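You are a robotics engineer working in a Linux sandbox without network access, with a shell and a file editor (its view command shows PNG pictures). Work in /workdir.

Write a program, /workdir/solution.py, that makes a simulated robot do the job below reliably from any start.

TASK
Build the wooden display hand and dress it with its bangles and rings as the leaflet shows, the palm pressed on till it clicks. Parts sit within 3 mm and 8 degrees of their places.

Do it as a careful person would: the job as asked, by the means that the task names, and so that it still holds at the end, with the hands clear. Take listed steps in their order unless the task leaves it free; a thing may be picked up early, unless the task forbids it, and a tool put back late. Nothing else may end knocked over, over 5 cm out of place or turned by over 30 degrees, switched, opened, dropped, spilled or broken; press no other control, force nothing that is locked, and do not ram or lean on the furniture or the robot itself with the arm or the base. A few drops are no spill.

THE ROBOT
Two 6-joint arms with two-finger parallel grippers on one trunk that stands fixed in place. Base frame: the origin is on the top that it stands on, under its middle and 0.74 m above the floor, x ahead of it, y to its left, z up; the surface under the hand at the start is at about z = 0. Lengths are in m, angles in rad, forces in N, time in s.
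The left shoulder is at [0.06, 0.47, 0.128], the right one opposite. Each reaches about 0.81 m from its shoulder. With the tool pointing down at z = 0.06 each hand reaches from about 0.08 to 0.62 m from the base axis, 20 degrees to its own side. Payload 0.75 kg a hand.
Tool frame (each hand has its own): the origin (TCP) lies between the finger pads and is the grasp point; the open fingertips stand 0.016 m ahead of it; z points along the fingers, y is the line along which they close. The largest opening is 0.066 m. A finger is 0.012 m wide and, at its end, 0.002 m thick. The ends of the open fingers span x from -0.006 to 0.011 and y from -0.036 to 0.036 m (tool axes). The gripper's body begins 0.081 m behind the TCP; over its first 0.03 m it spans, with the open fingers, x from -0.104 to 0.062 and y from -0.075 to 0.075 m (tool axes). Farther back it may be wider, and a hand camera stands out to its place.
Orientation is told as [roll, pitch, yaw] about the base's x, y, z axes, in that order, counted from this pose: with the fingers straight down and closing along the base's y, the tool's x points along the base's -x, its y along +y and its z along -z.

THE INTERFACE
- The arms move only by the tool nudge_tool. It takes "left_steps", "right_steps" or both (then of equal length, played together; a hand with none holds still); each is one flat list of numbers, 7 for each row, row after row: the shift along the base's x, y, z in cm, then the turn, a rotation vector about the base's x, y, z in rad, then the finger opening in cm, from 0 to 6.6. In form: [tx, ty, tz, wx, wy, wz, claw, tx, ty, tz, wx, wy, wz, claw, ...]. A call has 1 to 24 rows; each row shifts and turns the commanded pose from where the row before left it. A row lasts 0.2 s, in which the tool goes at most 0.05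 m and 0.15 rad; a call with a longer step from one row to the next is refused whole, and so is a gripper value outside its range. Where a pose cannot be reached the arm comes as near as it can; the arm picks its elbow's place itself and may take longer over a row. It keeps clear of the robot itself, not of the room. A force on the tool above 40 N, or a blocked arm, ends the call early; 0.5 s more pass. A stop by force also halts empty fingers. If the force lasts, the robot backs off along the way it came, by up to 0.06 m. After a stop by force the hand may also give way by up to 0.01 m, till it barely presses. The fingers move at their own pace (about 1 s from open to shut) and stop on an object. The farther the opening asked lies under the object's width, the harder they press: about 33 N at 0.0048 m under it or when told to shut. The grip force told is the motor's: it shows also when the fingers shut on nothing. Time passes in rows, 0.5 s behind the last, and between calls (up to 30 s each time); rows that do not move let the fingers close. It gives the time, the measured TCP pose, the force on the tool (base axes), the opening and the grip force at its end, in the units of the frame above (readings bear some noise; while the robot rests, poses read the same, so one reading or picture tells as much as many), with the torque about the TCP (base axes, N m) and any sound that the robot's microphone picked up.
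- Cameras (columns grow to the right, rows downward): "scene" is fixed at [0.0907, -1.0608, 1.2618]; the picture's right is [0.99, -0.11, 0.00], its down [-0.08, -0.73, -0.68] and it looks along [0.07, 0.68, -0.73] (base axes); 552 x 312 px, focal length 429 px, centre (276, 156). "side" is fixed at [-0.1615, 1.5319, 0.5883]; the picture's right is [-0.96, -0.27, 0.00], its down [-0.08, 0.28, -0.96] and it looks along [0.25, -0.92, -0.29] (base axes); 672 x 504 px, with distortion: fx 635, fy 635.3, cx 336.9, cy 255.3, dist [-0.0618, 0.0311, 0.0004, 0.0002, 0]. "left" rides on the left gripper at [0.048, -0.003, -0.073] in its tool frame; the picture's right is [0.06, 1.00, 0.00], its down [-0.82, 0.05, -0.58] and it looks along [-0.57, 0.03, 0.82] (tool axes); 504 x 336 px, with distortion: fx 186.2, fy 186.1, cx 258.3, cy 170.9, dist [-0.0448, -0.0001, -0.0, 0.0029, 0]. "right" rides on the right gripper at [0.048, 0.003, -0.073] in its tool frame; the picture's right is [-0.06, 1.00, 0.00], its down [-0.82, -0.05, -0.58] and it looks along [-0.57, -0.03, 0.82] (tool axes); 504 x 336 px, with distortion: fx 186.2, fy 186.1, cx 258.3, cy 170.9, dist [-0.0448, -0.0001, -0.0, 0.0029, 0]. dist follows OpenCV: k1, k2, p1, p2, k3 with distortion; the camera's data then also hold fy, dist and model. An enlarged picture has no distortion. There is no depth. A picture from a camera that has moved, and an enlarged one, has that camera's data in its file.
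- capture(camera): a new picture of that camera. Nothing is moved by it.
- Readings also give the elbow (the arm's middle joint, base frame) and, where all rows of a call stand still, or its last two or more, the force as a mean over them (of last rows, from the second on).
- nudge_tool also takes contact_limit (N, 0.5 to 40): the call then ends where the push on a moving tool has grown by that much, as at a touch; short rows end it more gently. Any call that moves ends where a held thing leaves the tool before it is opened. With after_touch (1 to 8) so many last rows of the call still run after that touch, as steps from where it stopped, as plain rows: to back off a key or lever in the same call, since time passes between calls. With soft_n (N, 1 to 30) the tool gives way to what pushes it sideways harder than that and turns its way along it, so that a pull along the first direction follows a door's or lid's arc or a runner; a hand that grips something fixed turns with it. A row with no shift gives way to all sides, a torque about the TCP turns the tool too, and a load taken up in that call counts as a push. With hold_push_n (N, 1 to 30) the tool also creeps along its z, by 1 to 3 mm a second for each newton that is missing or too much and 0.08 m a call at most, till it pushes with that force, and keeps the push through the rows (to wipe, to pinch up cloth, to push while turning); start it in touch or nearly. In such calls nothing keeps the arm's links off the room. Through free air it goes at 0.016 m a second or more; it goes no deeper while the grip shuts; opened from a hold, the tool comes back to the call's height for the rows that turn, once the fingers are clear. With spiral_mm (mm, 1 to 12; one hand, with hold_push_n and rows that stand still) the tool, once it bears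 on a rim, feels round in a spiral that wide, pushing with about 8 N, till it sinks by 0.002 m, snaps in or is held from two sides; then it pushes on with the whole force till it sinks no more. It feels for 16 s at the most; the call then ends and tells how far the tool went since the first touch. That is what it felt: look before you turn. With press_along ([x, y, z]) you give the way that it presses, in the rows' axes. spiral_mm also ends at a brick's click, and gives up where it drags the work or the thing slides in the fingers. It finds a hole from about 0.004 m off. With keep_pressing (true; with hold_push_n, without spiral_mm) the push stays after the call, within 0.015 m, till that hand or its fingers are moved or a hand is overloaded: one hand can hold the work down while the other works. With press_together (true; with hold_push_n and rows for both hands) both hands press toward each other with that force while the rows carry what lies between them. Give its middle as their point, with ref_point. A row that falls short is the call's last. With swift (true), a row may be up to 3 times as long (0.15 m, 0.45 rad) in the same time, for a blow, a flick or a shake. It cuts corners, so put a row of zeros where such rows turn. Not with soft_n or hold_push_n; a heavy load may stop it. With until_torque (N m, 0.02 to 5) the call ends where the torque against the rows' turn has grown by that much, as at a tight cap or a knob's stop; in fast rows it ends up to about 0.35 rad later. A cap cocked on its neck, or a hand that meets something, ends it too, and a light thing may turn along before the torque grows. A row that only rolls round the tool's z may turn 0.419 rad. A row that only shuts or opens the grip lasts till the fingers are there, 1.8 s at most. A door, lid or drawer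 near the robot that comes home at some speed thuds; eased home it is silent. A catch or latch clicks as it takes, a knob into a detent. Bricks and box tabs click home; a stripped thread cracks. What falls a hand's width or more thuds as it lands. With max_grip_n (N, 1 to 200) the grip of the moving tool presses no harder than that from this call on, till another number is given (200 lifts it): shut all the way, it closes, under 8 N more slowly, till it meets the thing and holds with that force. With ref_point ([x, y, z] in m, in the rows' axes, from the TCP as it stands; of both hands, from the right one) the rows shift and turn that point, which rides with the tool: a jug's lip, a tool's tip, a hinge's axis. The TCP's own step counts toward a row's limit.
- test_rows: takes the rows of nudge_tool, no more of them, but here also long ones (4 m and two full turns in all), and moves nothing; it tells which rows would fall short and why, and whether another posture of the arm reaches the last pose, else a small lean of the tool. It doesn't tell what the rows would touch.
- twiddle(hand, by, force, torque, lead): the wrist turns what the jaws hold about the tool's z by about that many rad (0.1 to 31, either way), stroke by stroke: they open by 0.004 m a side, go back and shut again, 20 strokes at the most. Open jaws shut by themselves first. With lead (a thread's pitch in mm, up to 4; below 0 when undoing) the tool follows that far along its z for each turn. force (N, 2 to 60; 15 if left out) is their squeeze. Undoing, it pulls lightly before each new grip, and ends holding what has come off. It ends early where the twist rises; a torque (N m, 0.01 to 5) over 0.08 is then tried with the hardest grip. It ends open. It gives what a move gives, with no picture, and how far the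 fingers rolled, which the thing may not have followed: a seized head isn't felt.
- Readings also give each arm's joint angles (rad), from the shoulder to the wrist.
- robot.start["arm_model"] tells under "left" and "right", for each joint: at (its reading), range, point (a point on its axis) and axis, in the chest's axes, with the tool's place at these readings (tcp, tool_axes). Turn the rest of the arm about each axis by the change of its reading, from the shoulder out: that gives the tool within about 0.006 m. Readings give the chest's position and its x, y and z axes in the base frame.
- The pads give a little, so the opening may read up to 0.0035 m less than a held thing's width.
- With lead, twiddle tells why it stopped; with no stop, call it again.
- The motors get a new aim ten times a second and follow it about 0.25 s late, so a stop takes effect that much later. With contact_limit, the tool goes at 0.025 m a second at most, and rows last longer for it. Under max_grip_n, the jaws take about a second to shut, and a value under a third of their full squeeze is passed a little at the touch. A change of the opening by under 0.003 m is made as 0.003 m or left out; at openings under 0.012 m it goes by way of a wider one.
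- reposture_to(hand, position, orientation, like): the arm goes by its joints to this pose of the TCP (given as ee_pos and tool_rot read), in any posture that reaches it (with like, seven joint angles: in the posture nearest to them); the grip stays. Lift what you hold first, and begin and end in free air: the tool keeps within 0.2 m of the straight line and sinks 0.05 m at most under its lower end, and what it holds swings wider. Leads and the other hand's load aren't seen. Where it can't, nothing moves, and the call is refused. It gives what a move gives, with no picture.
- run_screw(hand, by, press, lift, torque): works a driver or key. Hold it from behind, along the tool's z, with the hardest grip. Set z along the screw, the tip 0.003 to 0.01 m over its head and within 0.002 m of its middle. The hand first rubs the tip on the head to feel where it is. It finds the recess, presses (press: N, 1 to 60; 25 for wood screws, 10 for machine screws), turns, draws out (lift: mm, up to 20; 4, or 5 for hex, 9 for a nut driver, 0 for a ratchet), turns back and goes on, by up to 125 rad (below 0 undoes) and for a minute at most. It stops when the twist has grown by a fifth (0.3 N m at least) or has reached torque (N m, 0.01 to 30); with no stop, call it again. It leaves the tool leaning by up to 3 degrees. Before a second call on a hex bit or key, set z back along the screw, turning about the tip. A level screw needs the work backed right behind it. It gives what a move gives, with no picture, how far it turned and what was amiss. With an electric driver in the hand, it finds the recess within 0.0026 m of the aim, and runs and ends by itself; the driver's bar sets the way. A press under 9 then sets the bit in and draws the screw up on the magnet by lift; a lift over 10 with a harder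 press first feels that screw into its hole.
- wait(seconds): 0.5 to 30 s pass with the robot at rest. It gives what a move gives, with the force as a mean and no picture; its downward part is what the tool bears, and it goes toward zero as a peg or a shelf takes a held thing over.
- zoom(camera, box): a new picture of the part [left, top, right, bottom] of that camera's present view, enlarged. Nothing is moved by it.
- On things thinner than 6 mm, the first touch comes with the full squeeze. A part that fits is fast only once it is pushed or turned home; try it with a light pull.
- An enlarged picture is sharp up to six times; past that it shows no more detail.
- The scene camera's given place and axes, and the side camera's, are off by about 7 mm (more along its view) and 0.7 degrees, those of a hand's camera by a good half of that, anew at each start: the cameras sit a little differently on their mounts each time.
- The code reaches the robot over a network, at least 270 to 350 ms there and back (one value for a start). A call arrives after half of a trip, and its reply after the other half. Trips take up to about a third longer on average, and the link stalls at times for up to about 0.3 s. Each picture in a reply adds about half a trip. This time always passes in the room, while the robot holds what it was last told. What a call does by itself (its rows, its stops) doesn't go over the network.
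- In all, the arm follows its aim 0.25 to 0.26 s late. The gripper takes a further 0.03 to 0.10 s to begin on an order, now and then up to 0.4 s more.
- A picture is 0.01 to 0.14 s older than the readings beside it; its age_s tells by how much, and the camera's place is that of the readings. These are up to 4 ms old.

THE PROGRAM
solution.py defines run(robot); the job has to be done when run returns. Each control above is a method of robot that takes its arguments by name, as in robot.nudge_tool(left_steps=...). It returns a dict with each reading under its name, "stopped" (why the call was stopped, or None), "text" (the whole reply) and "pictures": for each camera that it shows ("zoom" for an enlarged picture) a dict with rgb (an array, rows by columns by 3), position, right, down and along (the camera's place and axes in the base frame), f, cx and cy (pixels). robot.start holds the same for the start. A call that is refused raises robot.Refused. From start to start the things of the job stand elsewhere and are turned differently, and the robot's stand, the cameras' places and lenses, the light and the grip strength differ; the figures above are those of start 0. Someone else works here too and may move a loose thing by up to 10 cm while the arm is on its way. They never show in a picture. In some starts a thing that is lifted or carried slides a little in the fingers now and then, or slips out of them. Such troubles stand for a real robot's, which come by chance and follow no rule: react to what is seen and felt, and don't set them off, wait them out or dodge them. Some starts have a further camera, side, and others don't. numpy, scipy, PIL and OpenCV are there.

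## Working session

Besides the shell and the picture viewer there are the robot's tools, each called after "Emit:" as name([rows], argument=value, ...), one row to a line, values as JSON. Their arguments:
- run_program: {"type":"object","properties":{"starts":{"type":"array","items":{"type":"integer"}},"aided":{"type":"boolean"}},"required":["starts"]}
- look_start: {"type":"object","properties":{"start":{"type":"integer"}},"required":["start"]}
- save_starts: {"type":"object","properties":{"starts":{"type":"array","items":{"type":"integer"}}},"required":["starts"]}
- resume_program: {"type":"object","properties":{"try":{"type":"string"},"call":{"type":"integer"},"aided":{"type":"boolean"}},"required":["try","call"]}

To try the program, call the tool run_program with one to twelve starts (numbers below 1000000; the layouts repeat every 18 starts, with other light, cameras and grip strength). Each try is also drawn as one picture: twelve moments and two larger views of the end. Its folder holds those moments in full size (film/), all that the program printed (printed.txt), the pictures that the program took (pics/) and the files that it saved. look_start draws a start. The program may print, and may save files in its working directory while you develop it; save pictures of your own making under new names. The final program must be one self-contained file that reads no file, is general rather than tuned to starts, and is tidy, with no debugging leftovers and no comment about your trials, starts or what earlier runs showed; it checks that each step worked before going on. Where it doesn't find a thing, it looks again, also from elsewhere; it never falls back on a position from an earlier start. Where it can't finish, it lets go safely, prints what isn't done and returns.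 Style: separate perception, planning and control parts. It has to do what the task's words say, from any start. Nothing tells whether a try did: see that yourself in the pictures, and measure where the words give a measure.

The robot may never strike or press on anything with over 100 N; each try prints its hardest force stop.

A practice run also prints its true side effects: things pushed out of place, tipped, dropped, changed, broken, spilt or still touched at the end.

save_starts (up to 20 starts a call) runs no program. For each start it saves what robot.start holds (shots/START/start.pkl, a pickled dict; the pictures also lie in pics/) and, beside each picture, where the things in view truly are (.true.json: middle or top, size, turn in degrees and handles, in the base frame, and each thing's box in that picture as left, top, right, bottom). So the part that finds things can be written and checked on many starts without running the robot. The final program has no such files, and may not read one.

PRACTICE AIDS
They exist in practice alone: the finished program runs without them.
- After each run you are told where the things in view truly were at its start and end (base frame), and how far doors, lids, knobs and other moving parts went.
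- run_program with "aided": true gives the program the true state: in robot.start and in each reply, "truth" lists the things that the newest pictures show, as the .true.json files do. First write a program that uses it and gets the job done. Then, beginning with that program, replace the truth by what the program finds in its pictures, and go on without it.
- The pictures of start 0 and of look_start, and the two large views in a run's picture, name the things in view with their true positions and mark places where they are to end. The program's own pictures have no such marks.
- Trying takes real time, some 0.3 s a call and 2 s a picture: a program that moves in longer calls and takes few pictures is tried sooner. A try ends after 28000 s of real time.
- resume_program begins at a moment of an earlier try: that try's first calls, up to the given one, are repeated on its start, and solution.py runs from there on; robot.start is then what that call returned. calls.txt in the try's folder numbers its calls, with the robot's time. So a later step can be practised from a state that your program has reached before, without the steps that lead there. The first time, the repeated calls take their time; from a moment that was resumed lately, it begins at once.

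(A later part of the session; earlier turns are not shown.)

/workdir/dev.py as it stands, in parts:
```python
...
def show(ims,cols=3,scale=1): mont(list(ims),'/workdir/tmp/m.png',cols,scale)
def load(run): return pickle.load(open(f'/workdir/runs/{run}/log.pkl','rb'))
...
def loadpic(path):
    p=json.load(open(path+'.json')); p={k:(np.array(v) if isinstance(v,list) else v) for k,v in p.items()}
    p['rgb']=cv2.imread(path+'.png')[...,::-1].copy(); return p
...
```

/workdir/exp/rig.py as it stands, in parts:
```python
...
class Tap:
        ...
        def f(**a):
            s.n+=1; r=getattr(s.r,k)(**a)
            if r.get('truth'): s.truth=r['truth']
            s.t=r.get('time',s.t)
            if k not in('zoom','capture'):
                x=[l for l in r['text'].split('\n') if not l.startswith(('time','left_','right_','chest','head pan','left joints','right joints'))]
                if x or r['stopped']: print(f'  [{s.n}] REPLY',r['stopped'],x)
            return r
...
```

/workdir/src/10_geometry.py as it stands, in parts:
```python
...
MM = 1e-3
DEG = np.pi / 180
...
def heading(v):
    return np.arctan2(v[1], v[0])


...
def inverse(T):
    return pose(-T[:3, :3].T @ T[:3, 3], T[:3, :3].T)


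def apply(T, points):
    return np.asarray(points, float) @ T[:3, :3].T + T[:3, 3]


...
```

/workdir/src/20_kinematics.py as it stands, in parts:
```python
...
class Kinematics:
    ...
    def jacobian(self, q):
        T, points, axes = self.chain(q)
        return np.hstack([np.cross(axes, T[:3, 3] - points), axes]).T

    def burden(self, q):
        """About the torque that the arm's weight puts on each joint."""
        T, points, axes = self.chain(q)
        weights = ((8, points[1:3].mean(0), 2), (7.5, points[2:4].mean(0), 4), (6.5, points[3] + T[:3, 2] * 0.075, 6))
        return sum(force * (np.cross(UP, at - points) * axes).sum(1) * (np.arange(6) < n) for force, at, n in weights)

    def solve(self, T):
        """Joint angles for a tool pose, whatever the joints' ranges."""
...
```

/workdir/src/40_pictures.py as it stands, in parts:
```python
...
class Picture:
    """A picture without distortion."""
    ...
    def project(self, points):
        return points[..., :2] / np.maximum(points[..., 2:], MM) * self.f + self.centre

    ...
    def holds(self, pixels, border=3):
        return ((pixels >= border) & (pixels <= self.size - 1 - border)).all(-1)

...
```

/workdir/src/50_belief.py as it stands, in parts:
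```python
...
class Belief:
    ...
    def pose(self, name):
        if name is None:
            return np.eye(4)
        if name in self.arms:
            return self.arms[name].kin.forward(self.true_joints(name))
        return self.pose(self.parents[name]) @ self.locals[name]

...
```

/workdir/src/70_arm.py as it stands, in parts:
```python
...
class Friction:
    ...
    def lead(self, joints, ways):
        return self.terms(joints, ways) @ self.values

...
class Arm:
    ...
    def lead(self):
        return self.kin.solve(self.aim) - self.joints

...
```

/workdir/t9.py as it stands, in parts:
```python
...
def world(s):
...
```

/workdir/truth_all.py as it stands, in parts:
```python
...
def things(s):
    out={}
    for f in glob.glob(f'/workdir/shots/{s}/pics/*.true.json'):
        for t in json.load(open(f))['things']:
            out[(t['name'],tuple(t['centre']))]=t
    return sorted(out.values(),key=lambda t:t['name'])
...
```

```bash
cd /workdir && cat src/70_arm.py src/80_work.py
```

```text
# ======================================================================================
# Control: one arm
# ======================================================================================


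class Trouble(Exception):
    """A step did not work."""


class Friction:
    """How far each joint's aim has to lead it, for its sag and its friction. A Kalman filter learns it."""

    LOCAL = 0.004

    def __init__(self, kin):
        self.kin = kin
        self.values = np.r_[0, -4, -2.5, -5, -8, 0, 2.3, 7, 8, 1, 2.5, 2.5, 0, 1.9, 0.3, 20, 1, 0, np.zeros(6)] * 1e-3
        self.cov = np.diag(np.r_[0, 1, 1, 5, 5, 0, 1, 3, 3, 1, 1.5, 1.5, 0, 0.6, 0.8, 8, 2, 0, np.full(6, 4)] * 1e-3) ** 2

    def terms(self, joints, ways):
        burden = self.kin.burden(joints)
        return np.hstack([np.diag(burden), np.diag(ways), np.diag(ways * np.abs(burden)), np.eye(6)])

    def lead(self, joints, ways):
        return self.terms(joints, ways) @ self.values

    def learn(self, joints, ways, lead, travel):
        """The joints that have just moved show the lead which their way needs."""
        self.cov[-6:, -6:] += np.eye(6) * self.LOCAL ** 2 * min(travel / 0.5 + 0.01, 1)
        for terms, seen in zip(self.terms(joints, ways)[ways != 0], lead[ways != 0]):
            gap = seen - terms @ self.values
            gain = self.cov @ terms / (terms @ self.cov @ terms + 0.0025 ** 2 + 0.1 * gap ** 2)
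            self.values = self.values + gain * gap
            self.cov = self.cov - np.outer(gain, terms @ self.cov)


class Arm:
    """Turns the joints' waypoints into rows and keeps the readings."""

    def __init__(self, robot, side, fellows):
        self.robot, self.side, self.fellows = robot, side, fellows
        self.kin = Kinematics(robot.start["arm_model"][side], np.array(robot.start["chest position"]))
        self.friction = Friction(self.kin)
        self.read(robot.start)
        self.claw = min(self.opening, OPEN)
        self.aim = self.kin.forward(self.joints - (0, 0.010, 0.008, 0, 0, 0))

    def stand_at(self, T):
        self.pose, self.joints = T, self.kin.solve(T)

    def read(self, reply):
        turn = Rotation.from_euler("xyz", reply[self.side + "_tool_rot"]).as_matrix()
        self.stand_at(pose(reply[self.side + "_ee_pos"], turn @ ry(np.pi)))
        self.force = np.array(reply[self.side + "_contact_force"])
        self.opening = reply[self.side + "_opening"]
        self.squeeze = reply[self.side + "_grip_force"]

    def send(self, aims, **options):
        """One call. Returns why it was stopped, if it was."""
        rows = []
        for aim in aims:
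            step = step_between(self.aim, aim)
            rows += [*(step[:3] * 100), *step[3:], self.claw * 100]
            self.aim = aim
        self.reply = self.robot.nudge_tool(**{self.side + "_steps": [round(float(x), 5) for x in rows]}, **options)
        for arm in self.fellows.values():
            arm.read(self.reply)
        if self.reply["stopped"]:
            self.aim = self.pose
        return self.reply["stopped"]

    def grip(self, opening, **options):
        self.claw = float(np.clip(opening, 0, OPEN))
        self.send([self.aim], **options)

    def lead(self):
        return self.kin.solve(self.aim) - self.joints

    def relax(self):
        """Rest where the arm is, without pushing."""
        self.send([self.kin.forward(self.joints + self.friction.lead(self.joints, np.zeros(6)))])

    def follow(self, waypoints, rest=1, free=True, **options):
        """One row for each waypoint. A joint that keeps its way keeps at least the lead that it has."""
        start, lead = self.joints, self.lead()
        push = lead - self.friction.lead(start, np.zeros(6))
        aims, last = [], start
        for joints in waypoints:
            ways = np.sign(joints - last) * (np.abs(joints - last) > 0.0012)
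            sag = self.friction.lead(joints, np.zeros(6))
            needed = self.friction.lead(joints, np.ones(6)) - sag
            kept = ways * push * (np.abs(joints - start) < 0.03)
            push = np.where(ways != 0, ways * np.maximum(needed, kept), push)
            last = np.where(ways != 0, joints, last)
            aim, before = self.kin.forward(last + sag + push), aims[-1] if aims else self.aim
            step = step_between(before, aim)
            n = int(max(norm(step[:3]) / 0.049, norm(step[3:]) / 0.148)) + 1
            aims += [stepped(before, step * (i + 1) / n) for i in range(n)]
        aims += aims[-1:] * rest
        for part in np.array_split(aims, -(-len(aims) // 24)):
            if self.send(part, **options):
                return self.reply["stopped"]
        if free:
            moved = self.joints - (waypoints[-7] if len(waypoints) > 7 else start)
            ways = np.sign(moved) * (np.abs(moved) > 0.005) * (moved * push > 0)
            self.friction.learn(self.joints, ways, self.lead(), np.abs(self.joints - start).max())
        return None

    def travel(self, route, speed=1.0, **options):
        """Along a route of joint waypoints, easing in and out."""
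        fine = np.vstack([np.linspace(a, b, 25)[1:] for a, b in zip(route, route[1:])])
        fine = np.vstack([route[0], fine])
        poses = [self.kin.forward(joints) for joints in fine]
        steps = np.array([step_between(a, b) for a, b in zip(poses, poses[1:])])
        rows = np.max([norm(steps[:, :3]) / 0.042, norm(steps[:, 3:]) / 0.135,
                       np.abs(np.diff(fine, axis=0)).max(1) / 0.2], 0) / speed
        clock = np.r_[0, np.cumsum(rows)]
        n = int(clock[-1]) + 3
        pace = np.minimum(np.minimum(np.arange(n) + 1, np.arange(n)[::-1] + 0.6) / 2.5, 1)
        marks = np.cumsum(pace) / pace.sum() * clock[-1]
        return self.follow(np.array([np.interp(marks, clock, column) for column in fine.T]).T, **options)


class Hands:
    """Moves the hands to true poses, as the belief has them."""

    def __init__(self, arms, belief):
        self.arms, self.belief = arms, belief

    def reading(self, side, joints):
        return joints - self.belief.joint_error(side, joints)

    def go(self, side, joints, speed=1.0, ignore=()):
        """By a free path."""
        route = Room(self.belief, side, max(self.arms[side].opening, self.arms[side].claw), ignore).path(
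            self.belief.true_joints(side), joints)
        if route is None:
            raise Trouble(f"the {side} arm has no free path")
        stopped = self.arms[side].travel([self.reading(side, q) for q in route], speed)
        if stopped:
            raise Trouble(f"the {side} arm was stopped on its way: {stopped}")

    def line(self, side, goal, pace=0.012, **options):
        """Straight to a pose, by rows of at most this length."""
        arm, start = self.arms[side], self.belief.pose(side)
        step = step_between(start, goal)
        n = int(max(norm(step[:3]) / pace, norm(step[3:]) / (6 * pace))) + 1
        route = [self.reading(side, arm.kin.solve(stepped(start, step * (i + 1) / n))) for i in range(n)]
        return arm.follow(route, **options)

    def shift(self, side, shift, pace=0.012, **options):
        return self.line(side, shifted(self.belief.pose(side), shift), pace, **options)

    def levers(self, side, point):
        """How the joints shift and turn a point that rides on the hand."""
        J = self.arms[side].kin.jacobian(self.belief.true_joints(side))
        J[:3] += np.cross(J[3:].T, self.belief.pose(side)[:3, :3] @ point).T
        return J

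    def settle(self, side, goal, point, axis=UP, across=0.5 * MM, along=1.8 * MM, tries=8):
        """Work a point that rides on the hand to its place; the light joints do the fine work."""
        arm = self.arms[side]
        weights = np.eye(6) / (1.3 * DEG)
        weights[:3, :3] = (np.eye(3) - np.outer(axis, axis)) / across + np.outer(axis, axis) / along
        for attempt in range(tries + 1):
            error = weights @ step_between(self.belief.pose(side) @ pose(point), goal @ pose(point))
            if max(norm(error[:3]), norm(error[3:])) < 1 + 0.1 * attempt:
                return True
            if attempt == tries:
                return False
            J = weights @ self.levers(side, point)
            reluctance = np.diag(np.square([120, 150, 120, 30, 30, 30])) / max(1, error @ error / 9)
            change = np.linalg.solve(J.T @ J + reluctance, J.T @ error)
            if arm.follow([arm.joints + np.clip(0.85 * change, -0.08, 0.08)]):
                raise Trouble(f"the {side} hand met something")

    def dip(self, side, goal, point, axis, gap, depth):
        """Enter a hole with the shoulder joint alone, so that no other joint jerks the point aside."""
        way = self.levers(side, point)[:3, 1]
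        rate = -way @ axis
        self.settle(side, shifted(goal, -way * gap / rate), point, unit(way))
        gap = (apply(self.belief.pose(side), point) - apply(goal, point)) @ axis
        arm = self.arms[side]
        return arm.follow(np.linspace(arm.joints, arm.joints + np.eye(6)[1] * (gap + depth) / rate, 5)[1:], free=False)

    def wiggle(self, side, axes):
        """Circle the aim about the third axis, so that a chamfer slides off the rim that it bears on."""
        arm = self.arms[side]
        circles = [axes @ rz(1.05 * i)[:, 0] * radius for i, radius in enumerate(np.linspace(2, 4.8, 15) * MM)]
        arm.send([shifted(arm.aim, shift) for shift in (*circles, 0, 0)])


# ======================================================================================
# Control: the steps of the work
# ======================================================================================


class Work:
    """Takes parts and seats them, one hand working and the other one watching."""

    def __init__(self, arms, belief, eyes):
        self.arms, self.belief, self.eyes = arms, belief, eyes
        self.hands, self.planner = Hands(arms, belief), Planner(belief)

    def park(self, side):
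        kin = self.arms[side].kin
        y = np.sign(kin.shoulder[1])
        self.hands.go(side, kin.solve(pose(kin.shoulder + (0.22, -0.02 * y, 0.15), tool_axes(-0.1 * y, 0))))

    def reach(self, side, poses):
        """Go to the first of some tool poses, with the other arm out of the way of all of them."""
        kin, here = self.arms[side].kin, self.belief.true_joints(side)
        joints = [kin.solve(T) for T in poses]
        shared, alone = Room(self.belief, side), Room(self.belief, side, alone=True)
        if any(shared.clearance(q) < min(alone.clearance(q), 0.04) for q in (*joints, *np.linspace(here, joints[0], 12))):
            self.park(other_side(side))
        self.hands.go(side, joints[0])

    def watch(self, side, point, axis, poses):
        """Bring the other hand's camera to see a point from the side, across the working hand's own view."""
        mate = other_side(side)
        own = unit(np.cross(axis, np.cross(self.belief.pose(side + " camera")[:3, 3] - point, axis)))
        room = Room(self.belief, mate, reserved=[self.arms[side].kin.solve(T) for T in poses])
        joints = room.viewpoint(self.belief.true_joints(mate), self.belief.locals[mate + " camera"], point,
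                                lambda way: 2.5 * (way @ own) ** 2 + 2 * abs(way @ axis - 0.35))
        if joints is None:
            raise Trouble("there is no free view of the work")
        self.arms[mate].claw = OPEN
        self.hands.go(mate, joints)

    def grasp(self, side, name, grasp, hold):
        belief, arm = self.belief, self.arms[side]
        at = lambda back: belief.pose(name) @ hold @ pose(-UP * back)
        arm.claw = max(grasp.opening, 0.045)
        self.reach(side, [at(0) @ STAND_OFF, at(0)])
        belief.loosen(name, spread((1.5, 1.5, 0), (0, 0, 1)))
        if not self.eyes.look(side, [name]):
            raise Trouble(f"the {name} is not where it was")
        arm.claw = grasp.opening
        self.hands.line(side, at(0.024))
        if not self.eyes.look(side, [name], margin=0.012):
            raise Trouble(f"the {name} is not where it was")
        axis = belief.pose(side)[:3, 2]
        self.hands.settle(side, at(0.016), TIP, axis, 0.8 * MM, 3 * MM)
        self.hands.line(side, at(0), 0.004, free=False)
        if name != "palm":
            self.hands.settle(side, at(0), TIP, axis, MM, MM, 4)
        arm.grip(0, max_grip_n=grasp.squeeze)
        if not -0.004 < arm.opening - grasp.width < 0.002:
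            raise Trouble(f"the jaws did not close on the {name}")
        belief.hang(name, side, spread(1.2, 2.5), TIP)

    def let_go(self, side, name, bearer, deviations, by=0.008):
        arm = self.arms[side]
        self.belief.hang(name, bearer, deviations)
        arm.grip(arm.opening + by)
        self.hands.line(side, self.belief.pose(side) @ STAND_OFF, 0.008)

    def slide_foot(self):
        belief, goal = self.belief, self.planner.foot_place()
        for _ in range(4):
            step = step_between(belief.pose("foot"), goal)
            if norm(step[:3]) < 0.02 and norm(step[3:]) < 8 * DEG:
                return
            side, grasp, way = self.planner.foot_stroke(goal)
            self.grasp(side, "foot", grasp, grasp.pose)
            hold = belief.between("foot", side)
            self.hands.shift(side, UP * 0.007, 0.004, free=False)
            route = [self.hands.reading(side, self.arms[side].kin.solve(shifted(T @ hold, UP * 0.007))) for T in way]
            self.arms[side].travel([self.arms[side].joints, *route], 0.35, free=False)
            self.eyes.look(side, ["foot"])
            self.arms[side].relax()
            T = belief.pose("foot")
            belief.put("foot", None, pose(T[:3, 3] * (1, 1, 0), rz(heading(T[:3, 0]))), np.zeros(6))
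            self.let_go(side, "foot", None, spread((3, 3, 0.1), (0.05, 0.05, 3)), 0.03)
            self.eyes.look(side, ["foot"])

    def take(self, name):
        side, grasp, hold = self.planner.fetching(name)
        self.grasp(side, name, grasp, hold)
        self.hands.shift(side, UP * 0.024, 0.004, rest=0, free=False)
        self.hands.shift(side, UP * 0.035)
        self.eyes.look(side, [name])
        return side

    def offset(self, name):
        """Where a part's leading end is, and where its axis points, in the frame of its seat."""
        seat = SEATS[name]
        T = inverse(seat.pose) @ self.belief.between(seat.bearer, name)
        return apply(T, seat.nose) - seat.nose, T[:3, 2]

    def sight(self, side, name):
        """Look at a held part and its bearer with both cameras."""
        belief, seat = self.belief, SEATS[name]
        belief.loosen(name, spread(0.5, 0.7), TIP)
        belief.loosen(seat.bearer, spread((0.3, 0.3, 0.05), 0.1))
        mouth = apply(belief.pose(seat.bearer) @ seat.lifted(seat.entry), seat.nose)
        points = np.vstack([apply(belief.pose(name), KIT[name].skin), mouth, mouth - UP * 0.02])
        for camera in (other_side(side), side):
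            picture = self.eyes.picture(camera, points, 0.015)
            for thing in dict.fromkeys(("foot", "wrist", "palm", seat.bearer, name)):
                if thing == name or belief.root(thing) is None and norm(belief.middle(thing) - mouth) < 0.13:
                    self.eyes.confirm(picture, thing)

    def fit(self, side, name):
        belief, seat, arm = self.belief, SEATS[name], self.arms[side]
        _, turn = self.planner.seating(side, name, belief.between(name, side), arm.opening)
        at = lambda height: belief.pose(seat.bearer) @ seat.lifted(height) @ turn @ belief.between(name, side)
        nose = lambda: apply(belief.between(side, name), seat.nose)
        mouth = belief.pose(seat.bearer) @ seat.lifted(seat.entry) @ pose(seat.nose)
        poses = [at(seat.entry + HOVER), at(seat.release), at(seat.release) @ STAND_OFF]
        self.reach(side, poses)
        self.watch(side, mouth[:3, 3], mouth[:3, 2], poses)
        belief.loosen(name, spread(1.5, 2), TIP)
        self.sight(side, name)
        self.hands.line(side, at(seat.entry + 0.008), 0.006)
        for _ in range(6):
            self.sight(side, name)
            self.hands.dip(side, at(seat.entry), nose(), mouth[:3, 2], 0.004, 0.0055)
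            self.sight(side, name)
            if self.offset(name)[0][2] > seat.entry - 0.0025 and norm(self.offset(name)[0][:2]) < 0.0023:
                self.hands.wiggle(side, mouth[:3, :3])
                self.sight(side, name)
            if self.offset(name)[0][2] < seat.entry - 0.0025:
                break
            self.hands.line(side, at(seat.entry + 0.006), 0.003, free=False)
        else:
            raise Trouble(f"the {name} did not go on")
        while self.offset(name)[0][2] > seat.release + 0.03:
            height = self.offset(name)[0][2]
            self.hands.line(side, at(height - 0.025), 0.004, free=False)
            self.sight(side, name)
            if self.offset(name)[0][2] > height - 0.005:
                raise Trouble("stuck")
        for _ in range(3):
            self.hands.line(side, at(seat.release - 0.002), 0.003, free=False)
            self.sight(side, name)
            if self.offset(name)[0][2] < seat.release + 0.001:
                break
        self.let_go(side, name, seat.bearer, spread(1.5, 2))
        if seat.release:
            belief.put(name, seat.bearer, seat.pose, spread((1, 1, 3), (3, 3, 0)))
        self.eyes.look(other_side(side), [name], [seat.bearer])

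    def press(self, name, point, force):
        """Push on a point of a part with the shut fingertips. Returns whether it snapped home."""
        belief = self.belief
        side, hold = self.planner.pressing(name, point)
        arm = self.arms[side]
        at = lambda height: belief.pose(name) @ shifted(hold, UP * height)
        arm.claw = 0.04
        self.reach(side, [at(0.04), at(0)])
        self.eyes.look(side, [name])
        arm.grip(0, max_grip_n=200)
        axis = belief.pose(name)[:3, 2]
        self.hands.line(side, at(0.006), 0.006)
        self.hands.settle(side, at(0.005), TIP, axis, MM, 2.5 * MM)
        start, snapped = arm.aim, False
        for depth in np.arange(0.012, 0.012 + force / 700, 0.005):
            stopped = arm.send([shifted(start, -axis * d) for d in (depth - 0.0025, depth)])
            snapped = "snap" in arm.reply.get("heard", "")
            if snapped or stopped or arm.force @ axis > force + 4:
                break
        arm.send([stepped(arm.aim, step_between(arm.aim, start) * share) for share in np.linspace(0.2, 1, 5)])
        self.hands.line(side, at(0.045), 0.008)
        return snapped
```

```bash
cd /workdir && cat exp/rig.py exp/e5.py dev.py build.sh truth_all.py t9.py t18.py t19.py
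```

```text
import pickle, time, sys
np.set_printoptions(precision=1,suppress=True,linewidth=170)
_src=open('/workdir/dev.py').read()
exec(_src[_src.index('def truth_scene'):_src.index('def fit_group')])
def fmt(T): 
    d=pose_twist(T); return f"{(d[:3]/MM).round(1)} {(d[3:]/DEG).round(1)}"
class Tap:
    """dev wrapper: counts calls, keeps truth, prints unusual reply lines"""
    def __init__(s,robot): s.r=robot; s.start=robot.start; s.Refused=robot.Refused; s.n=0; s.truth=robot.start.get('truth'); s.t=0
    def __getattr__(s,k):
        def f(**a):
            s.n+=1; r=getattr(s.r,k)(**a)
            if r.get('truth'): s.truth=r['truth']
            s.t=r.get('time',s.t)
            if k not in('zoom','capture'):
                x=[l for l in r['text'].split('\n') if not l.startswith(('time','left_','right_','chest','head pan','left joints','right joints'))]
                if x or r['stopped']: print(f'  [{s.n}] REPLY',r['stopped'],x)
            return r
        return f
_absorb=Belief.absorb; _fitinit=Fit.__init__; _pic=Eyes.picture; TAP=[None]; SHOTS=[]
def _p(self,side,*a,**k):
    flush(); p=_pic(self,side,*a,**k); p.n=TAP[0].n; SHOTS.append((p,[])); return p
def _f(self,picture,shape,*a,**k):
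    _fitinit(self,picture,shape,*a,**k); self.used=False
    if SHOTS and SHOTS[-1][0] is picture: SHOTS[-1][1].append(self)
def _a(self,name,fit):
    fit.used=True; _absorb(self,name,fit)
_confirm=Eyes.confirm; _efit=Eyes.fit; LAST=[None]
def _ef(self,picture,name,*a,**k):
    LAST[0]=_efit(self,picture,name,*a,**k); return LAST[0]
def _c(self,picture,name,*a,**k):
    r=_confirm(self,picture,name,*a,**k); f=LAST[0]
    if f.share>0.05: print(f"    [{picture.n}] {picture.camera[0]} {name}: {'ok' if r else 'NO'} sup {f.support:.2f} sh {f.share:.2f} sur {getattr(f,'surprise',0):.1f} d {(f.twist[:3]/MM).round(1)} -> {fmt(self.belief.locals[name])}")
    return r
def flush():
    while SHOTS:
        p,fits=SHOTS.pop(); im=p.rgb.copy()
        for f in fits:
            if len(f.outline) and (f.used or len(fits)<8):
                for x,w in zip(f.outline.at(f.placed)[1],np.resize(getattr(f,'weights',[0]),len(f.outline))):
                    if p.holds(x): im[int(x[1]+.5),int(x[0]+.5)]=((0,255,255) if w>0.4 else (0,0,255)) if f.used else (255,0,255)
        cv2.imwrite(f'v{p.n:04d}.png',im[...,::-1])
Eyes.picture=_p; Fit.__init__=_f; Belief.absorb=_a; Eyes.confirm=_c; Eyes.fit=_ef
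def all_truth(robot):
    import glob; sys.path.insert(0,'/workdir'); from truth_all import things
    have=[int(d.split('/')[-1]) for d in glob.glob('/workdir/shots/*')]; T=list(robot.start['truth'])
    same=lambda t,u:u['name']==t['name'] and norm(np.array(u['centre'])-t['centre'])<0.006
    lay=max(range(18),key=lambda s:sum(any(same(t,u) for u in T) for t in things(s)))
    for s in have:
        if s%18==lay:
            for t in things(s):
                if not any(same(t,u) for u in T): T.append(t)
    return T
def rig(robot):
    robot=TAP[0]=Tap(robot); arms={}
    for s in('left','right'): arms[s]=Arm(robot,s,arms)
    B=Belief(arms); return robot,arms,B,Eyes(robot,arms,B),Hands(arms,B)
def seed(B,truth):
    S=truth_scene(truth); flat=spread((3,3,0.1),(0.05,0.05,2))
    get=lambda n:[T for a,T,m in S if m==n]
    for k,n in (('foot','display foot'),('wrist','wooden wrist'),('palm','wooden palm'),('thumb','wooden thumb')): B.put(k,None,get(n)[0],flat)
    B.loosen('palm',spread(0.7,0.7))
    for k,T in zip(BANGLES,get('resin bangle')): B.put(k,None,T,flat)
    B.put('board',None,get('long wooden finger')[0]@pose((0,-.0335,-.022)),flat)
    for k,i in (('index',0),('little',1),('middle',2),('third',4)): B.put(k,'board',pose(np.array(BOARD_HOLES[i])*MM),spread((.4,.4,.2),(1,1,0)))
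    for (k,_,_),p in zip(RINGS,BOARD_POSTS): B.put(k,'board',pose(np.array(p)*MM),spread((.5,.5,.2),.2))
    for t in truth:
        if t['name']=='leaflet': B.put('leaflet',None,pose((*t['centre'][:2],0),rz(t['yaw']*DEG)),flat)
def tr(name):
    return [(t['centre'],t['yaw'],t['tilt']) for t in TAP[0].truth if name in t['name']]

_send=Arm.send; MOVES=[]
def _s(self,aims,**o):
    r=_send(self,aims,**o); lead=self.kin.solve(self.aim)-self.joints
    MOVES.append(dict(n=TAP[0].n,side=self.side,aim=self.aim,q=self.joints,F=self.force,T=self.reply[self.side+'_torque'],leads=np.array([self.friction.lead(self.joints,k*np.ones(6)) for k in(-1,1)])))
    who=[f.name for f in __import__('traceback').extract_stack()[-6:-1] if f.name not in('follow','send','run','<module>')]
    print(f"  [{TAP[0].n}] {TAP[0].t:.0f}s {self.side[0]} {'.'.join(who[-3:])} rows {len(aims)} F {self.force} lead {(lead*1e3).round().astype(int)} op {self.opening*1e3:.1f}/{self.squeeze:.0f}")
    return r
Arm.send=_s
if 'Work' in globals():
    _sight=Work.sight
    def _si(self,side,name,*a,**k):
        o0=self.offset(name); r=_sight(self,side,name,*a,**k); o=self.offset(name)
        print(f'  OFFSET {name} before {(o0[0]/MM).round(1)} now {(o[0]/MM).round(1)} tilt {(o[1][:2]/DEG).round(1)} entry {SEATS[name].entry/MM:.0f}'); return r
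    Work.sight=_si

class _P(pickle.Pickler):
    def persistent_id(s,o):
        if isinstance(o,Tap): return 'robot'
        if isinstance(o,type) and globals().get(o.__name__) is o and o.__module__==Tap.__module__: return o.__name__
class _U(pickle.Unpickler):
    def persistent_load(s,k): return TAP[0] if k=='robot' else globals()[k]
def save(obj):
    flush(); _P(open(f'state{TAP[0].n}.pkl','wb')).dump((TAP[0].n,obj)); print('STATE',TAP[0].n)
def restore(robot,path):
    TAP[0]=Tap(robot); TAP[0].n,obj=_U(open(path,'rb')).load(); return TAP[0],obj
def run(robot):
    robot,arms,B,E,H=rig(robot); seed(B,all_truth(robot)); W=Work(arms,B,E)
    try:
        for s,y in (('right',-1),('left',1)):
            print(E.find_jaws(Picture(robot.start['pictures'][s],s+' camera'),s))
            H.shift(s,UP*0.05,0.03); W.park(s)
        for s,y in (('left',1),('right',-1)):
            for P in ((0.25,0.42),(0.45,0.3),(0.3,0.08),(0.12,0.15)):
                q=Room(B,s).viewpoint(B.true_joints(s),B.locals[s+' camera'],np.array((P[0],P[1]*y,0)),lambda way:3*abs(way[2]-0.9),(0.36,0.42))
                if q is None: print('no view'); continue
                H.go(s,q)
                p=E.picture(s); print('SURVEY',robot.n,E.find_jaws(p,s))
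                for t in robot.truth:
                    if t['name']=='leaflet' and 'leaflet' not in B: B.put('leaflet',None,pose((*t['centre'][:2],0),rz(t['yaw']*DEG)),spread(3,1))
                for n in ('foot','board','palm','wrist',*BANGLES): E.confirm(p,n)
            print('errors',B.errors[s][:6]/DEG); W.park(s)
        print('===== foot'); W.slide_foot(); print('TRUE',tr('foot'))
        for name in SEATS:
            print('=====',name); save(W)
            s=W.take(name); W.fit(s,name); print('TRUE',tr(name.split()[-1] if name not in FINGERS else 'finger'),tr('foot'),'offset',W.offset(name)[0]/MM)
            if name=='palm': print('PRESS',W.press('palm',np.array((-0.005,0,0.092)),31))
    except Exception as e:
        import traceback; traceback.print_exc(file=sys.stdout)
        for s in arms: E.picture(s)
        print(' '*1500); print('FAILED',repr(e))
    else: print(' '*1500)
    finally: flush(); pickle.dump(MOVES,open('moves.pkl','wb'))
import glob,pickle,sys,time
for _f in sorted(glob.glob('/workdir/src/*.py')): exec(compile(open(_f).read(),_f,'exec'))
from mont import mont
np.set_printoptions(precision=3,suppress=True,linewidth=170)
def show(ims,cols=3,scale=1): mont(list(ims),'/workdir/tmp/m.png',cols,scale)
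def load(run): return pickle.load(open(f'/workdir/runs/{run}/log.pkl','rb'))
import json
def loadpic(path):
    p=json.load(open(path+'.json')); p={k:(np.array(v) if isinstance(v,list) else v) for k,v in p.items()}
    p['rgb']=cv2.imread(path+'.png')[...,::-1].copy(); return p
def proj(p,P):
    d=np.asarray(P)-p['position']; z=d@p['along']
    return np.stack([p['f']*(d@p['right'])/z+p['cx'],p['f']*(d@p['down'])/z+p['cy']],-1)
def rectify(p,O,U,V,ur,vr,s=8,grid=5,gain=1.0,pf=None):
    u=np.arange(ur[0]*s,ur[1]*s)/s; v=np.arange(vr[1]*s,vr[0]*s,-1)/s
    P=np.array(O)+u[None,:,None]*MM*np.array(U)+v[:,None,None]*MM*np.array(V)
    m=(pf(P) if pf else proj(p,P)).astype(np.float32)
    im=np.clip(cv2.remap(p['rgb'],m[...,0],m[...,1],cv2.INTER_CUBIC)*gain,0,255).astype(np.uint8)
    for a in range(int(np.ceil(ur[0]/grid))*grid,ur[1],grid):
        for b in range(int(np.ceil(vr[0]/grid))*grid,vr[1],grid):
            cv2.circle(im,(int((a-ur[0])*s),int((vr[1]-b)*s)),1,(0,0,255) if a%10 or b%10 else (0,255,255),-1)
            if a==0 and b%10==0: cv2.putText(im,str(b),(0,int((vr[1]-b)*s)+4),0,0.4,(0,255,0))
            if b==0 and a%10==0: cv2.putText(im,str(a),(int((a-ur[0])*s)-6,im.shape[0]-3),0,0.4,(0,255,0))
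    return im
def truth_scene(truth):
    S=[]
    for t in truth:
        n=t['name']; C=np.array(t['centre']); R=rz(t['yaw']*DEG)@rx(t['tilt']*DEG)
        sh={'display foot':FOOT,'wooden wrist':WRIST,'resin bangle':BANGLE,'band ring':RING,'wooden palm':PALM,'peg board':BOARD,'wooden thumb':DIGIT_SHAPES['thumb'],'medium wooden finger':DIGIT_SHAPES['index'],'long wooden finger':DIGIT_SHAPES['middle'],'short wooden finger':DIGIT_SHAPES['little']}.get(n)
        if sh is None: continue
        T=pose(C-R@sh.middle,R)
        if t['tilt']==0: T[2,3]=t['foot_top_z'][0]-sh.corners[:,2].min()
        S.append((sh,T,n))
    return S
def draw(pic,items,scale=1,others=None):
    im=cv2.resize(pic.rgb,None,fx=scale,fy=scale,interpolation=cv2.INTER_CUBIC)
    for i,(sh,M) in enumerate(items):
        o=Outline(pic,sh,M,[x for x in (others or items) if x[1] is not M],spacing=5/scale)
        _,px,n=o.at(M)
        for p,r in zip((px+0.5)*scale-0.5,o.rim): cv2.circle(im,tuple(np.round(p*16).astype(int)),10,(0,255,255) if r else (0,80,255),-1,cv2.LINE_AA,4)
    return im
def fit_group(pic,items,C,search=25):
    """items: (shape, world pose); returns the camera's pose."""
    V=inverse(C)
    for it,reach in enumerate((0,10,6,4,3)):
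        pl=[(s,V@T) for s,T in items]
        O=[Outline(pic,s,M,[x for x in pl if x[1] is not M],3) for s,M in pl]
        k=[i for i,o in enumerate(O) if len(o)]
        A=[O[i].at(pl[i][1]) for i in k]; seen,px,n=(np.vstack([a[j] for a in A]) for j in range(3))
        if not reach:
            best=None
            for a in np.arange(-6,7,1.5)*DEG:
                s2=seen@rz(a).T; p2=pic.project(s2); ok=pic.holds(p2)
                sc=cv2.GaussianBlur(pic.match(p2[ok],n[ok],search),(0,0),1.5); y,x=np.unravel_index(sc.argmax(),sc.shape)
                if best is None or sc.max()>best[0]:
                    m=p2.mean(0); best=(sc.max(),swing(np.r_[pic.rays(m),1],np.r_[pic.rays(m+(x-search,y-search)),1])@rz(a))
            V=pose((0,0,0),best[1])@V; continue
        off,st=pic.steps(px,n,reach); D=np.eye(4)
        for sig in np.geomspace(reach/1.5,max(reach/4,0.6),6):
            s2=apply(D,seen); e=off-((pic.project(s2)-px)*n).sum(1)[:,None]
            w=np.minimum(st/0.15,1)**2*np.exp(-e**2/2/sig**2); w=w/(w.sum(1,keepdims=True)+0.15)
            J=cslopes(pic,s2,n); H=J.T@(J*w.sum(1)[:,None])
            D=twist_pose(np.linalg.solve(H+np.diag([1e5]*3+[1e3]*3)*sig**2,J.T@(w*e).sum(1)))@D
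        V=D@V
    return inverse(V),float((w.sum(1)>0.4).mean()),H

def cslopes(pic,seen,normals):
    g=np.c_[normals,-(normals*seen[:,:2]).sum(1)/seen[:,2]]*(pic.f/seen[:,2:]); return np.c_[g,np.cross(seen,g)]

def run_pics(run):
    """(call number, picture data) of a run's pictures"""
    calls=[l.split() for l in open(f'/workdir/runs/{run}/calls.txt')]
    pc=[int(c[0]) for c in calls if c[3] in('capture','zoom')]
    files=sorted((f for f in glob.glob(f'/workdir/runs/{run}/pics/*.json') if '/000_' not in f),key=lambda f:int(f.split('/')[-1].split('_')[0]))
    return [(n,f[:-5]) for n,f in zip(pc,files)]
def fill(pic,sh,M,mask,val):
    for q in pic.project(apply(M,sh.quads))[(apply(M,sh.quads)[...,2]>0.01).all(1)]: cv2.fillConvexPoly(mask,np.round(q).astype(np.int32),val)
#!/bin/bash
cd /workdir; cat src/*.py $@ > solution.py; python3 -c "import ast;ast.parse(open('/workdir/solution.py').read())"
import json,glob,pickle,sys
def things(s):
    out={}
    for f in glob.glob(f'/workdir/shots/{s}/pics/*.true.json'):
        for t in json.load(open(f))['things']:
            out[(t['name'],tuple(t['centre']))]=t
    return sorted(out.values(),key=lambda t:t['name'])
if __name__=='__main__':
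  for s in map(int,sys.argv[1:]):
    d=pickle.load(open(f'shots/{s}/start.pkl','rb'))
    print('---',s,d['left_ee_pos'],d['right_ee_pos'],d['chest position'],[(c,p['position'].tolist(),p['f']) for c,p in d['pictures'].items() if c in('scene','side')],d['pictures']['left']['f'])
    for t in things(s):
        print('  ',t['name'],t['centre'],t['size'],t['yaw'],t['tilt'],t['foot_top_z'])
from dev import *
from truth_all import things
src=open('exp/rig.py').read(); exec(src[src.index('def seed'):src.index('def tr(')])
def world(s):
    class R: pass
    r=R(); r.start=pickle.load(open(f'shots/{s}/start.pkl','rb')); arms={}
    for k in('left','right'): arms[k]=Arm(r,k,arms)
    B=Belief(arms); E=Eyes(r,arms,B)
    T=[]
    for t in things(s):
        if not any(u['name']==t['name'] and norm(np.array(u['centre'])-t['centre'])<0.01 for u in T): T.append(t)
    seed(B,T)
    if 'leaflet' not in B: B.put('leaflet',None,pose((0.6,0.3,0),rz(-np.pi/2)),spread(1,1))
    return B,E
if __name__=='__main__':
  for s in map(int,sys.argv[1:]):
    B,E=world(s); P=Planner(B); t=time.time()
    F=P.foot_place(); print('---',s,'foot',B.pose('foot')[:2,3],round(heading(B.pose('foot')[:3,0])/DEG),'->',F[:2,3],round(heading(F[:3,0])/DEG),'merit %.2f %.2f'%(P.foot_merit(B.pose('foot')),P.foot_merit(F)),'%.1fs'%(time.time()-t),end=' ')
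    for k in range(4):
        if norm(step_between(B.pose('foot'),F))<0.01: break
        c=P.foot_stroke(F)
        if c is None: print('NO STROKE'); break
        print(c[0],len(c[2]),end=' '); B.locals['foot']=c[2][-1]
    print(); t=time.time(); out=''
    for n,seat in SEATS.items():
        c=P.fetching(n)
        if c is None: out+=f' {n}: NONE |'
        else:
            side,g,hold=c; out+=f' {n[:5]} {side[0]} t{angle_between(g.pose[:3,2],-UP)/DEG:.0f} {P.picking(side,n,g)[0]:.1f} {P.seating(side,n,g.pose,g.width)[0]:.1f} |'
        B.put(n,seat.bearer,seat.pose,spread(1,1))
    print(out,'%.1fs'%(time.time()-t))
from t9 import *
import re
src=open('exp/rig.py').read(); exec(src[src.index('def all_truth'):src.index('def rig(')])
D=[]
for s in (0,1,2,3,4,5,6,7,10,12,14,15):
    class R: start={'truth':things(s)}
    S=truth_scene(all_truth(R))
    if not any(m=='peg board' for _,_,m in S): S.append((BOARD,[T for _,T,m in S if m=='long wooden finger'][0]@pose((0,-.0335,-.022)),'peg board'))
    ns=[int(x) for x in re.findall(r'SURVEY (\d+)',open(f'runs/016_start{s}/printed.txt').read())]
    for n,f in run_pics(f'016_start{s}'):
        if n not in ns: continue
        d=loadpic(f); p=Picture(d,'c')
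        try: C,sup,_=fit_group(p,[(a,T) for a,T,m in S],camera_pose(d),30)
        except Exception as e: print(s,n,'fail'); continue
        D.append(dict(s=s,n=n,f=f,C=C,sup=sup,S=[(T,m) for a,T,m in S])); print(s,n,'%.2f'%sup,end='; ')
pickle.dump(D,open('tmp/survey.pkl','wb'))
from dev import *
SH={'display foot':FOOT,'wooden wrist':WRIST,'resin bangle':BANGLE,'band ring':RING,'wooden palm':PALM,'peg board':BOARD,'wooden thumb':DIGIT_SHAPES['thumb'],'medium wooden finger':DIGIT_SHAPES['index'],'long wooden finger':DIGIT_SHAPES['middle'],'short wooden finger':DIGIT_SHAPES['little']}
def feats(rgb,mask):
    f=cv2.GaussianBlur(rgb.astype(np.float32),(0,0),0.8); ref=np.median(f[mask],0); g=np.log((f/ref+0.1)/1.1)
    return np.stack([g.mean(2),g[...,0]-g[...,1],g[...,1]-g[...,2]],-1),ref
if __name__=='__main__':
  D=pickle.load(open('tmp/survey.pkl','rb')); R={}; ims=[]
  for d in D:
    p=Picture(loadpic(d['f']),'c'); V=inverse(d['C']); lab=np.zeros(p.rgb.shape[:2],np.uint8)
    px=np.stack(np.meshgrid(np.arange(504),np.arange(336)),-1); r=np.concatenate([p.rays(px),np.ones((336,504,1))],2)@d['C'][:3,:3].T
    P=d['C'][:3,3]+r*(-d['C'][2,3]/np.minimum(r[...,2:],-1e-3)); tab=(P[...,0]>-0.1)&(P[...,0]<0.45)&(np.abs(P[...,1])<0.55)
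    jaw=np.zeros_like(lab); side='left' if 'left' in d['f'] else 'right'
    mount=twist_pose(np.r_[np.array([47.8,2.9 if side=='right' else -2.9,-72.8])*MM,np.array([-26.88,-28.56,90.2] if side=='right' else [-28.07,-26.47,83.6])*DEG])
    fill(p,jaws_shape(0.066,(90,65,52,0)),inverse(mount),jaw,1); jaw=cv2.dilate(jaw,np.ones((31,31),np.uint8))>0; jaw[130:,:120]=1; jaw[130:,-120:]=1
    F,ref=feats(p.rgb,tab&~jaw)
    if d['n'] in(10,19,20) and d['s'] in(0,3,5,10): ims+= [p.rgb,np.clip(128+F[...,[1,0,2]]*(300,120,300),0,255).astype(np.uint8)]
    if d['sup']<0.62: continue
    items=sorted(enumerate(d['S']),key=lambda x:-1 if x[1][1]=='peg board' else -norm((V@x[1][0])[:3,3]))
    for i,(T,m) in items: fill(p,SH[m],V@T,lab,i+1)
    for i,(T,m) in items:
        k=((cv2.erode((lab==i+1).astype(np.uint8),np.ones((3,3),np.uint8))>0))&~jaw
        if k.sum()>25:
            v=np.median(F[k],0)
            if 'bangle' in m: m='red' if v[1]>0.15 else 'green' if v[1]<-0.35 else 'white'
            R.setdefault(m,[]).append(v)
    R.setdefault('table ref',[]).append([ref.mean()/100,np.log(ref[0]/ref[1]),np.log(ref[1]/ref[2])])
  np.set_printoptions(precision=2)
  for m,v in R.items(): v=np.percentile(v,(3,15,50,85,97),0).T; print(m.ljust(22),len(R[m]),'L',v[0],'rg',v[1],'gb',v[2])
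  show(ims,4,0.66)
```

```bash
cd /workdir && cat > t20.py <<'EOF'
from t9 import *
B,E=world(0)
for run in ('016_start14','012_start8','016_start4','016_start5','016_start2','016_start0'):
    try: M=pickle.load(open(f'runs/{run}/moves.pkl','rb'))
    except Exception as e: print(run,e); continue
    for side in ('left','right'):
        kin=B.arms[side].kin; m=[x for x in M if x['side']==side]
        if len(m)<15: continue
        tau=np.array([-kin.jacobian(x['q']).T@np.r_[x['F'],x['T']] for x in m]); lead=np.array([kin.solve(x['aim'])-x['q'] for x in m]); bur=np.array([kin.burden(x['q']) for x in m])
        out=[]
        for j in range(6):
            A=np.c_[tau[:,j],bur[:,j],np.ones(len(m))]; c=np.linalg.lstsq(A,lead[:,j],rcond=1e-4)[0]; out.append(f'{c[0]*1e3:.1f},{c[1]*1e3:.1f}({(A@c-lead[:,j]).std()*1e3:.1f})')
        print(run,side[0],len(m),' '.join(out))
for s in range(18):
    B,E=world(s); f=lambda n:f"{n} {(B.pose(n)[:2,3]*100).round().astype(int)} {heading(B.pose(n)[:3,0])/DEG:.0f}"
    print(s,f('foot'),f('palm'),f('board'))
EOF
python3 t20.py
```

```text
016_start14 l 183 0.1,0.0(3.0) 6.2,-2.6(15.0) 2.5,-3.2(5.4) -0.2,-16.8(4.1) -0.7,-3.4(5.8) 23.0,0.0(5.6)
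016_start14 r 154 1.2,0.0(4.7) 6.9,-3.2(13.6) 2.2,-5.0(8.4) 3.6,-32.4(5.5) 0.8,-9.6(8.4) 48.1,0.0(8.4)
012_start8 l 211 4.4,0.0(3.5) 5.3,-4.2(12.3) 2.4,-4.6(5.2) 1.4,-42.4(4.0) 0.1,-6.0(5.4) -14.1,0.0(5.1)
012_start8 r 154 0.1,0.0(4.2) 5.8,-5.0(16.1) 2.4,1.5(7.7) -0.3,-14.6(5.3) -0.1,5.7(7.7) -26.1,0.0(6.2)
016_start4 l 68 3.2,0.0(3.0) 4.6,-1.4(11.4) 2.9,-2.6(5.2) 3.8,-22.8(4.2) -0.8,-15.1(5.6) 59.9,0.0(5.1)
016_start4 r 108 1.2,0.0(3.2) 6.9,-3.3(13.8) 2.2,1.7(6.4) 5.9,-20.8(5.4) 0.1,-16.9(5.2) 43.2,0.0(5.4)
016_start5 l 16 -1.7,0.0(3.9) 1.0,2.0(9.5) 3.4,0.8(4.6) 3.2,-16.9(6.1) -0.2,-13.7(4.5) 47.6,0.0(8.4)
016_start5 r 154 1.5,0.0(7.9) 6.4,-4.0(13.6) 2.4,-7.1(9.8) 4.4,-13.7(7.8) 2.4,-7.0(10.7) 43.8,0.0(10.5)
016_start2 l 94 -0.5,0.0(4.0) 6.0,-1.2(14.1) 2.9,-3.2(5.9) 0.3,-22.3(4.8) -0.5,-0.3(5.4) 19.9,0.0(6.4)
016_start2 r 265 3.8,0.0(11.6) 7.0,-5.9(17.0) 2.9,-40.3(16.2) 5.7,86.7(22.4) -0.6,123.6(25.3) 45.9,0.0(23.9)
016_start0 l 39 -1.3,0.0(5.5) 4.3,-1.5(12.3) 2.8,-9.4(5.4) 2.1,-34.9(3.5) 0.4,-15.2(6.8) 41.1,-0.0(6.2)
016_start0 r 77 1.6,0.0(2.3) 7.2,-3.2(15.2) 2.1,-1.6(4.7) 7.7,-23.6(3.7) -0.8,-13.2(4.5) 6.7,0.0(4.6)
0 foot [31  2] 60 palm [ 34 -39] 178 board [27 26] -62
1 foot [35  4] 15 palm [41 -6] -14 board [27 26] -73
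2 foot [ 25 -14] 120 palm [ 49 -19] 92 board [22 12] -82
3 foot [14  8] -85 palm [ 11 -11] 163 board [25 31] -119
4 foot [28 14] 26 palm [ 10 -17] -11 board [25 39] -87
5 foot [18 -6] 97 palm [ 1 -8] 22 board [16 19] -76
6 foot [18 -3] -89 palm [ 29 -38] 111 board [26 28] -101
7 foot [19 -6] -91 palm [ 41 -32] -179 board [37 16] -120
8 foot [27 -2] 114 palm [ 34 -27] -160 board [20 20] -110
9 foot [44 -1] 18 palm [23  1] 45 board [25 25] -92
10 foot [25 -8] -135 palm [ 27 -43] -159 board [13 21] -125
11 foot [ 40 -10] -102 palm [ 19 -15] 40 board [23 15] -61
12 foot [39  2] 146 palm [ 15 -15] -150 board [33 28] -73
13 foot [ 22 -15] 1 palm [ 43 -26] -169 board [19 17] -102
14 foot [22 -6] -165 palm [ 26 -34] 101 board [35 16] -85
15 foot [16  4] 7 palm [ 25 -14] 92 board [17 26] -87
16 foot [40 -5] 14 palm [ 40 -25] 170 board [20 22] -65
17 foot [35  4] -96 palm [ 37 -11] 21 board [23 25] -105
```

```bash
cd /workdir
cat > t21.py <<'EOF'
from t19 import *
from truth_all import things
import collections
print(collections.Counter(t['name'] for s in range(18) for t in {u['name']:u for u in things(s)}.values()))
print([(s,[(np.array(t['centre'][:2])*100).round().astype(int).tolist() for t in things(s) if 'case' in t['name']][:1]) for s in range(18)])
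D=pickle.load(open('tmp/survey.pkl','rb')); ims=[]
for d in D:
    p=Picture(loadpic(d['f']),'c'); V=inverse(d['C']); T=[T for T,m in d['S'] if m=='display foot'][0]
    c=p.project(apply(V@T,(0,0,.02)))
    if d['sup']<0.62 or not p.holds(c,50) or c[1]>170: continue
    u=np.arange(-75,75)*MM; P=np.stack([*np.meshgrid(u,-u),np.full((150,150),.0205)],-1); m=p.project(apply(V@T,P)).astype(np.float32)
    ims.append(cv2.remap(p.rgb,m[...,0],m[...,1],cv2.INTER_CUBIC))
print(len(ims)); show(ims[:24],8,1)
EOF
python3 t21.py
```

```text
Counter({'band ring': 18, 'display foot': 18, 'long wooden finger': 18, 'medium wooden finger': 18, 'resin bangle': 18, 'short wooden finger': 18, 'wooden palm': 18, 'wooden thumb': 18, 'wooden wrist': 18, 'leaflet': 13, 'peg board': 12, 'necklace case': 7})
[(0, [[56, -44]]), (1, [[66, -44]]), (2, []), (3, [[56, -39]]), (4, []), (5, []), (6, [[56, -44]]), (7, []), (8, []), (9, []), (10, []), (11, []), (12, [[66, -44]]), (13, []), (14, []), (15, [[56, -44]]), (16, []), (17, [[61, -44]])]
26
```

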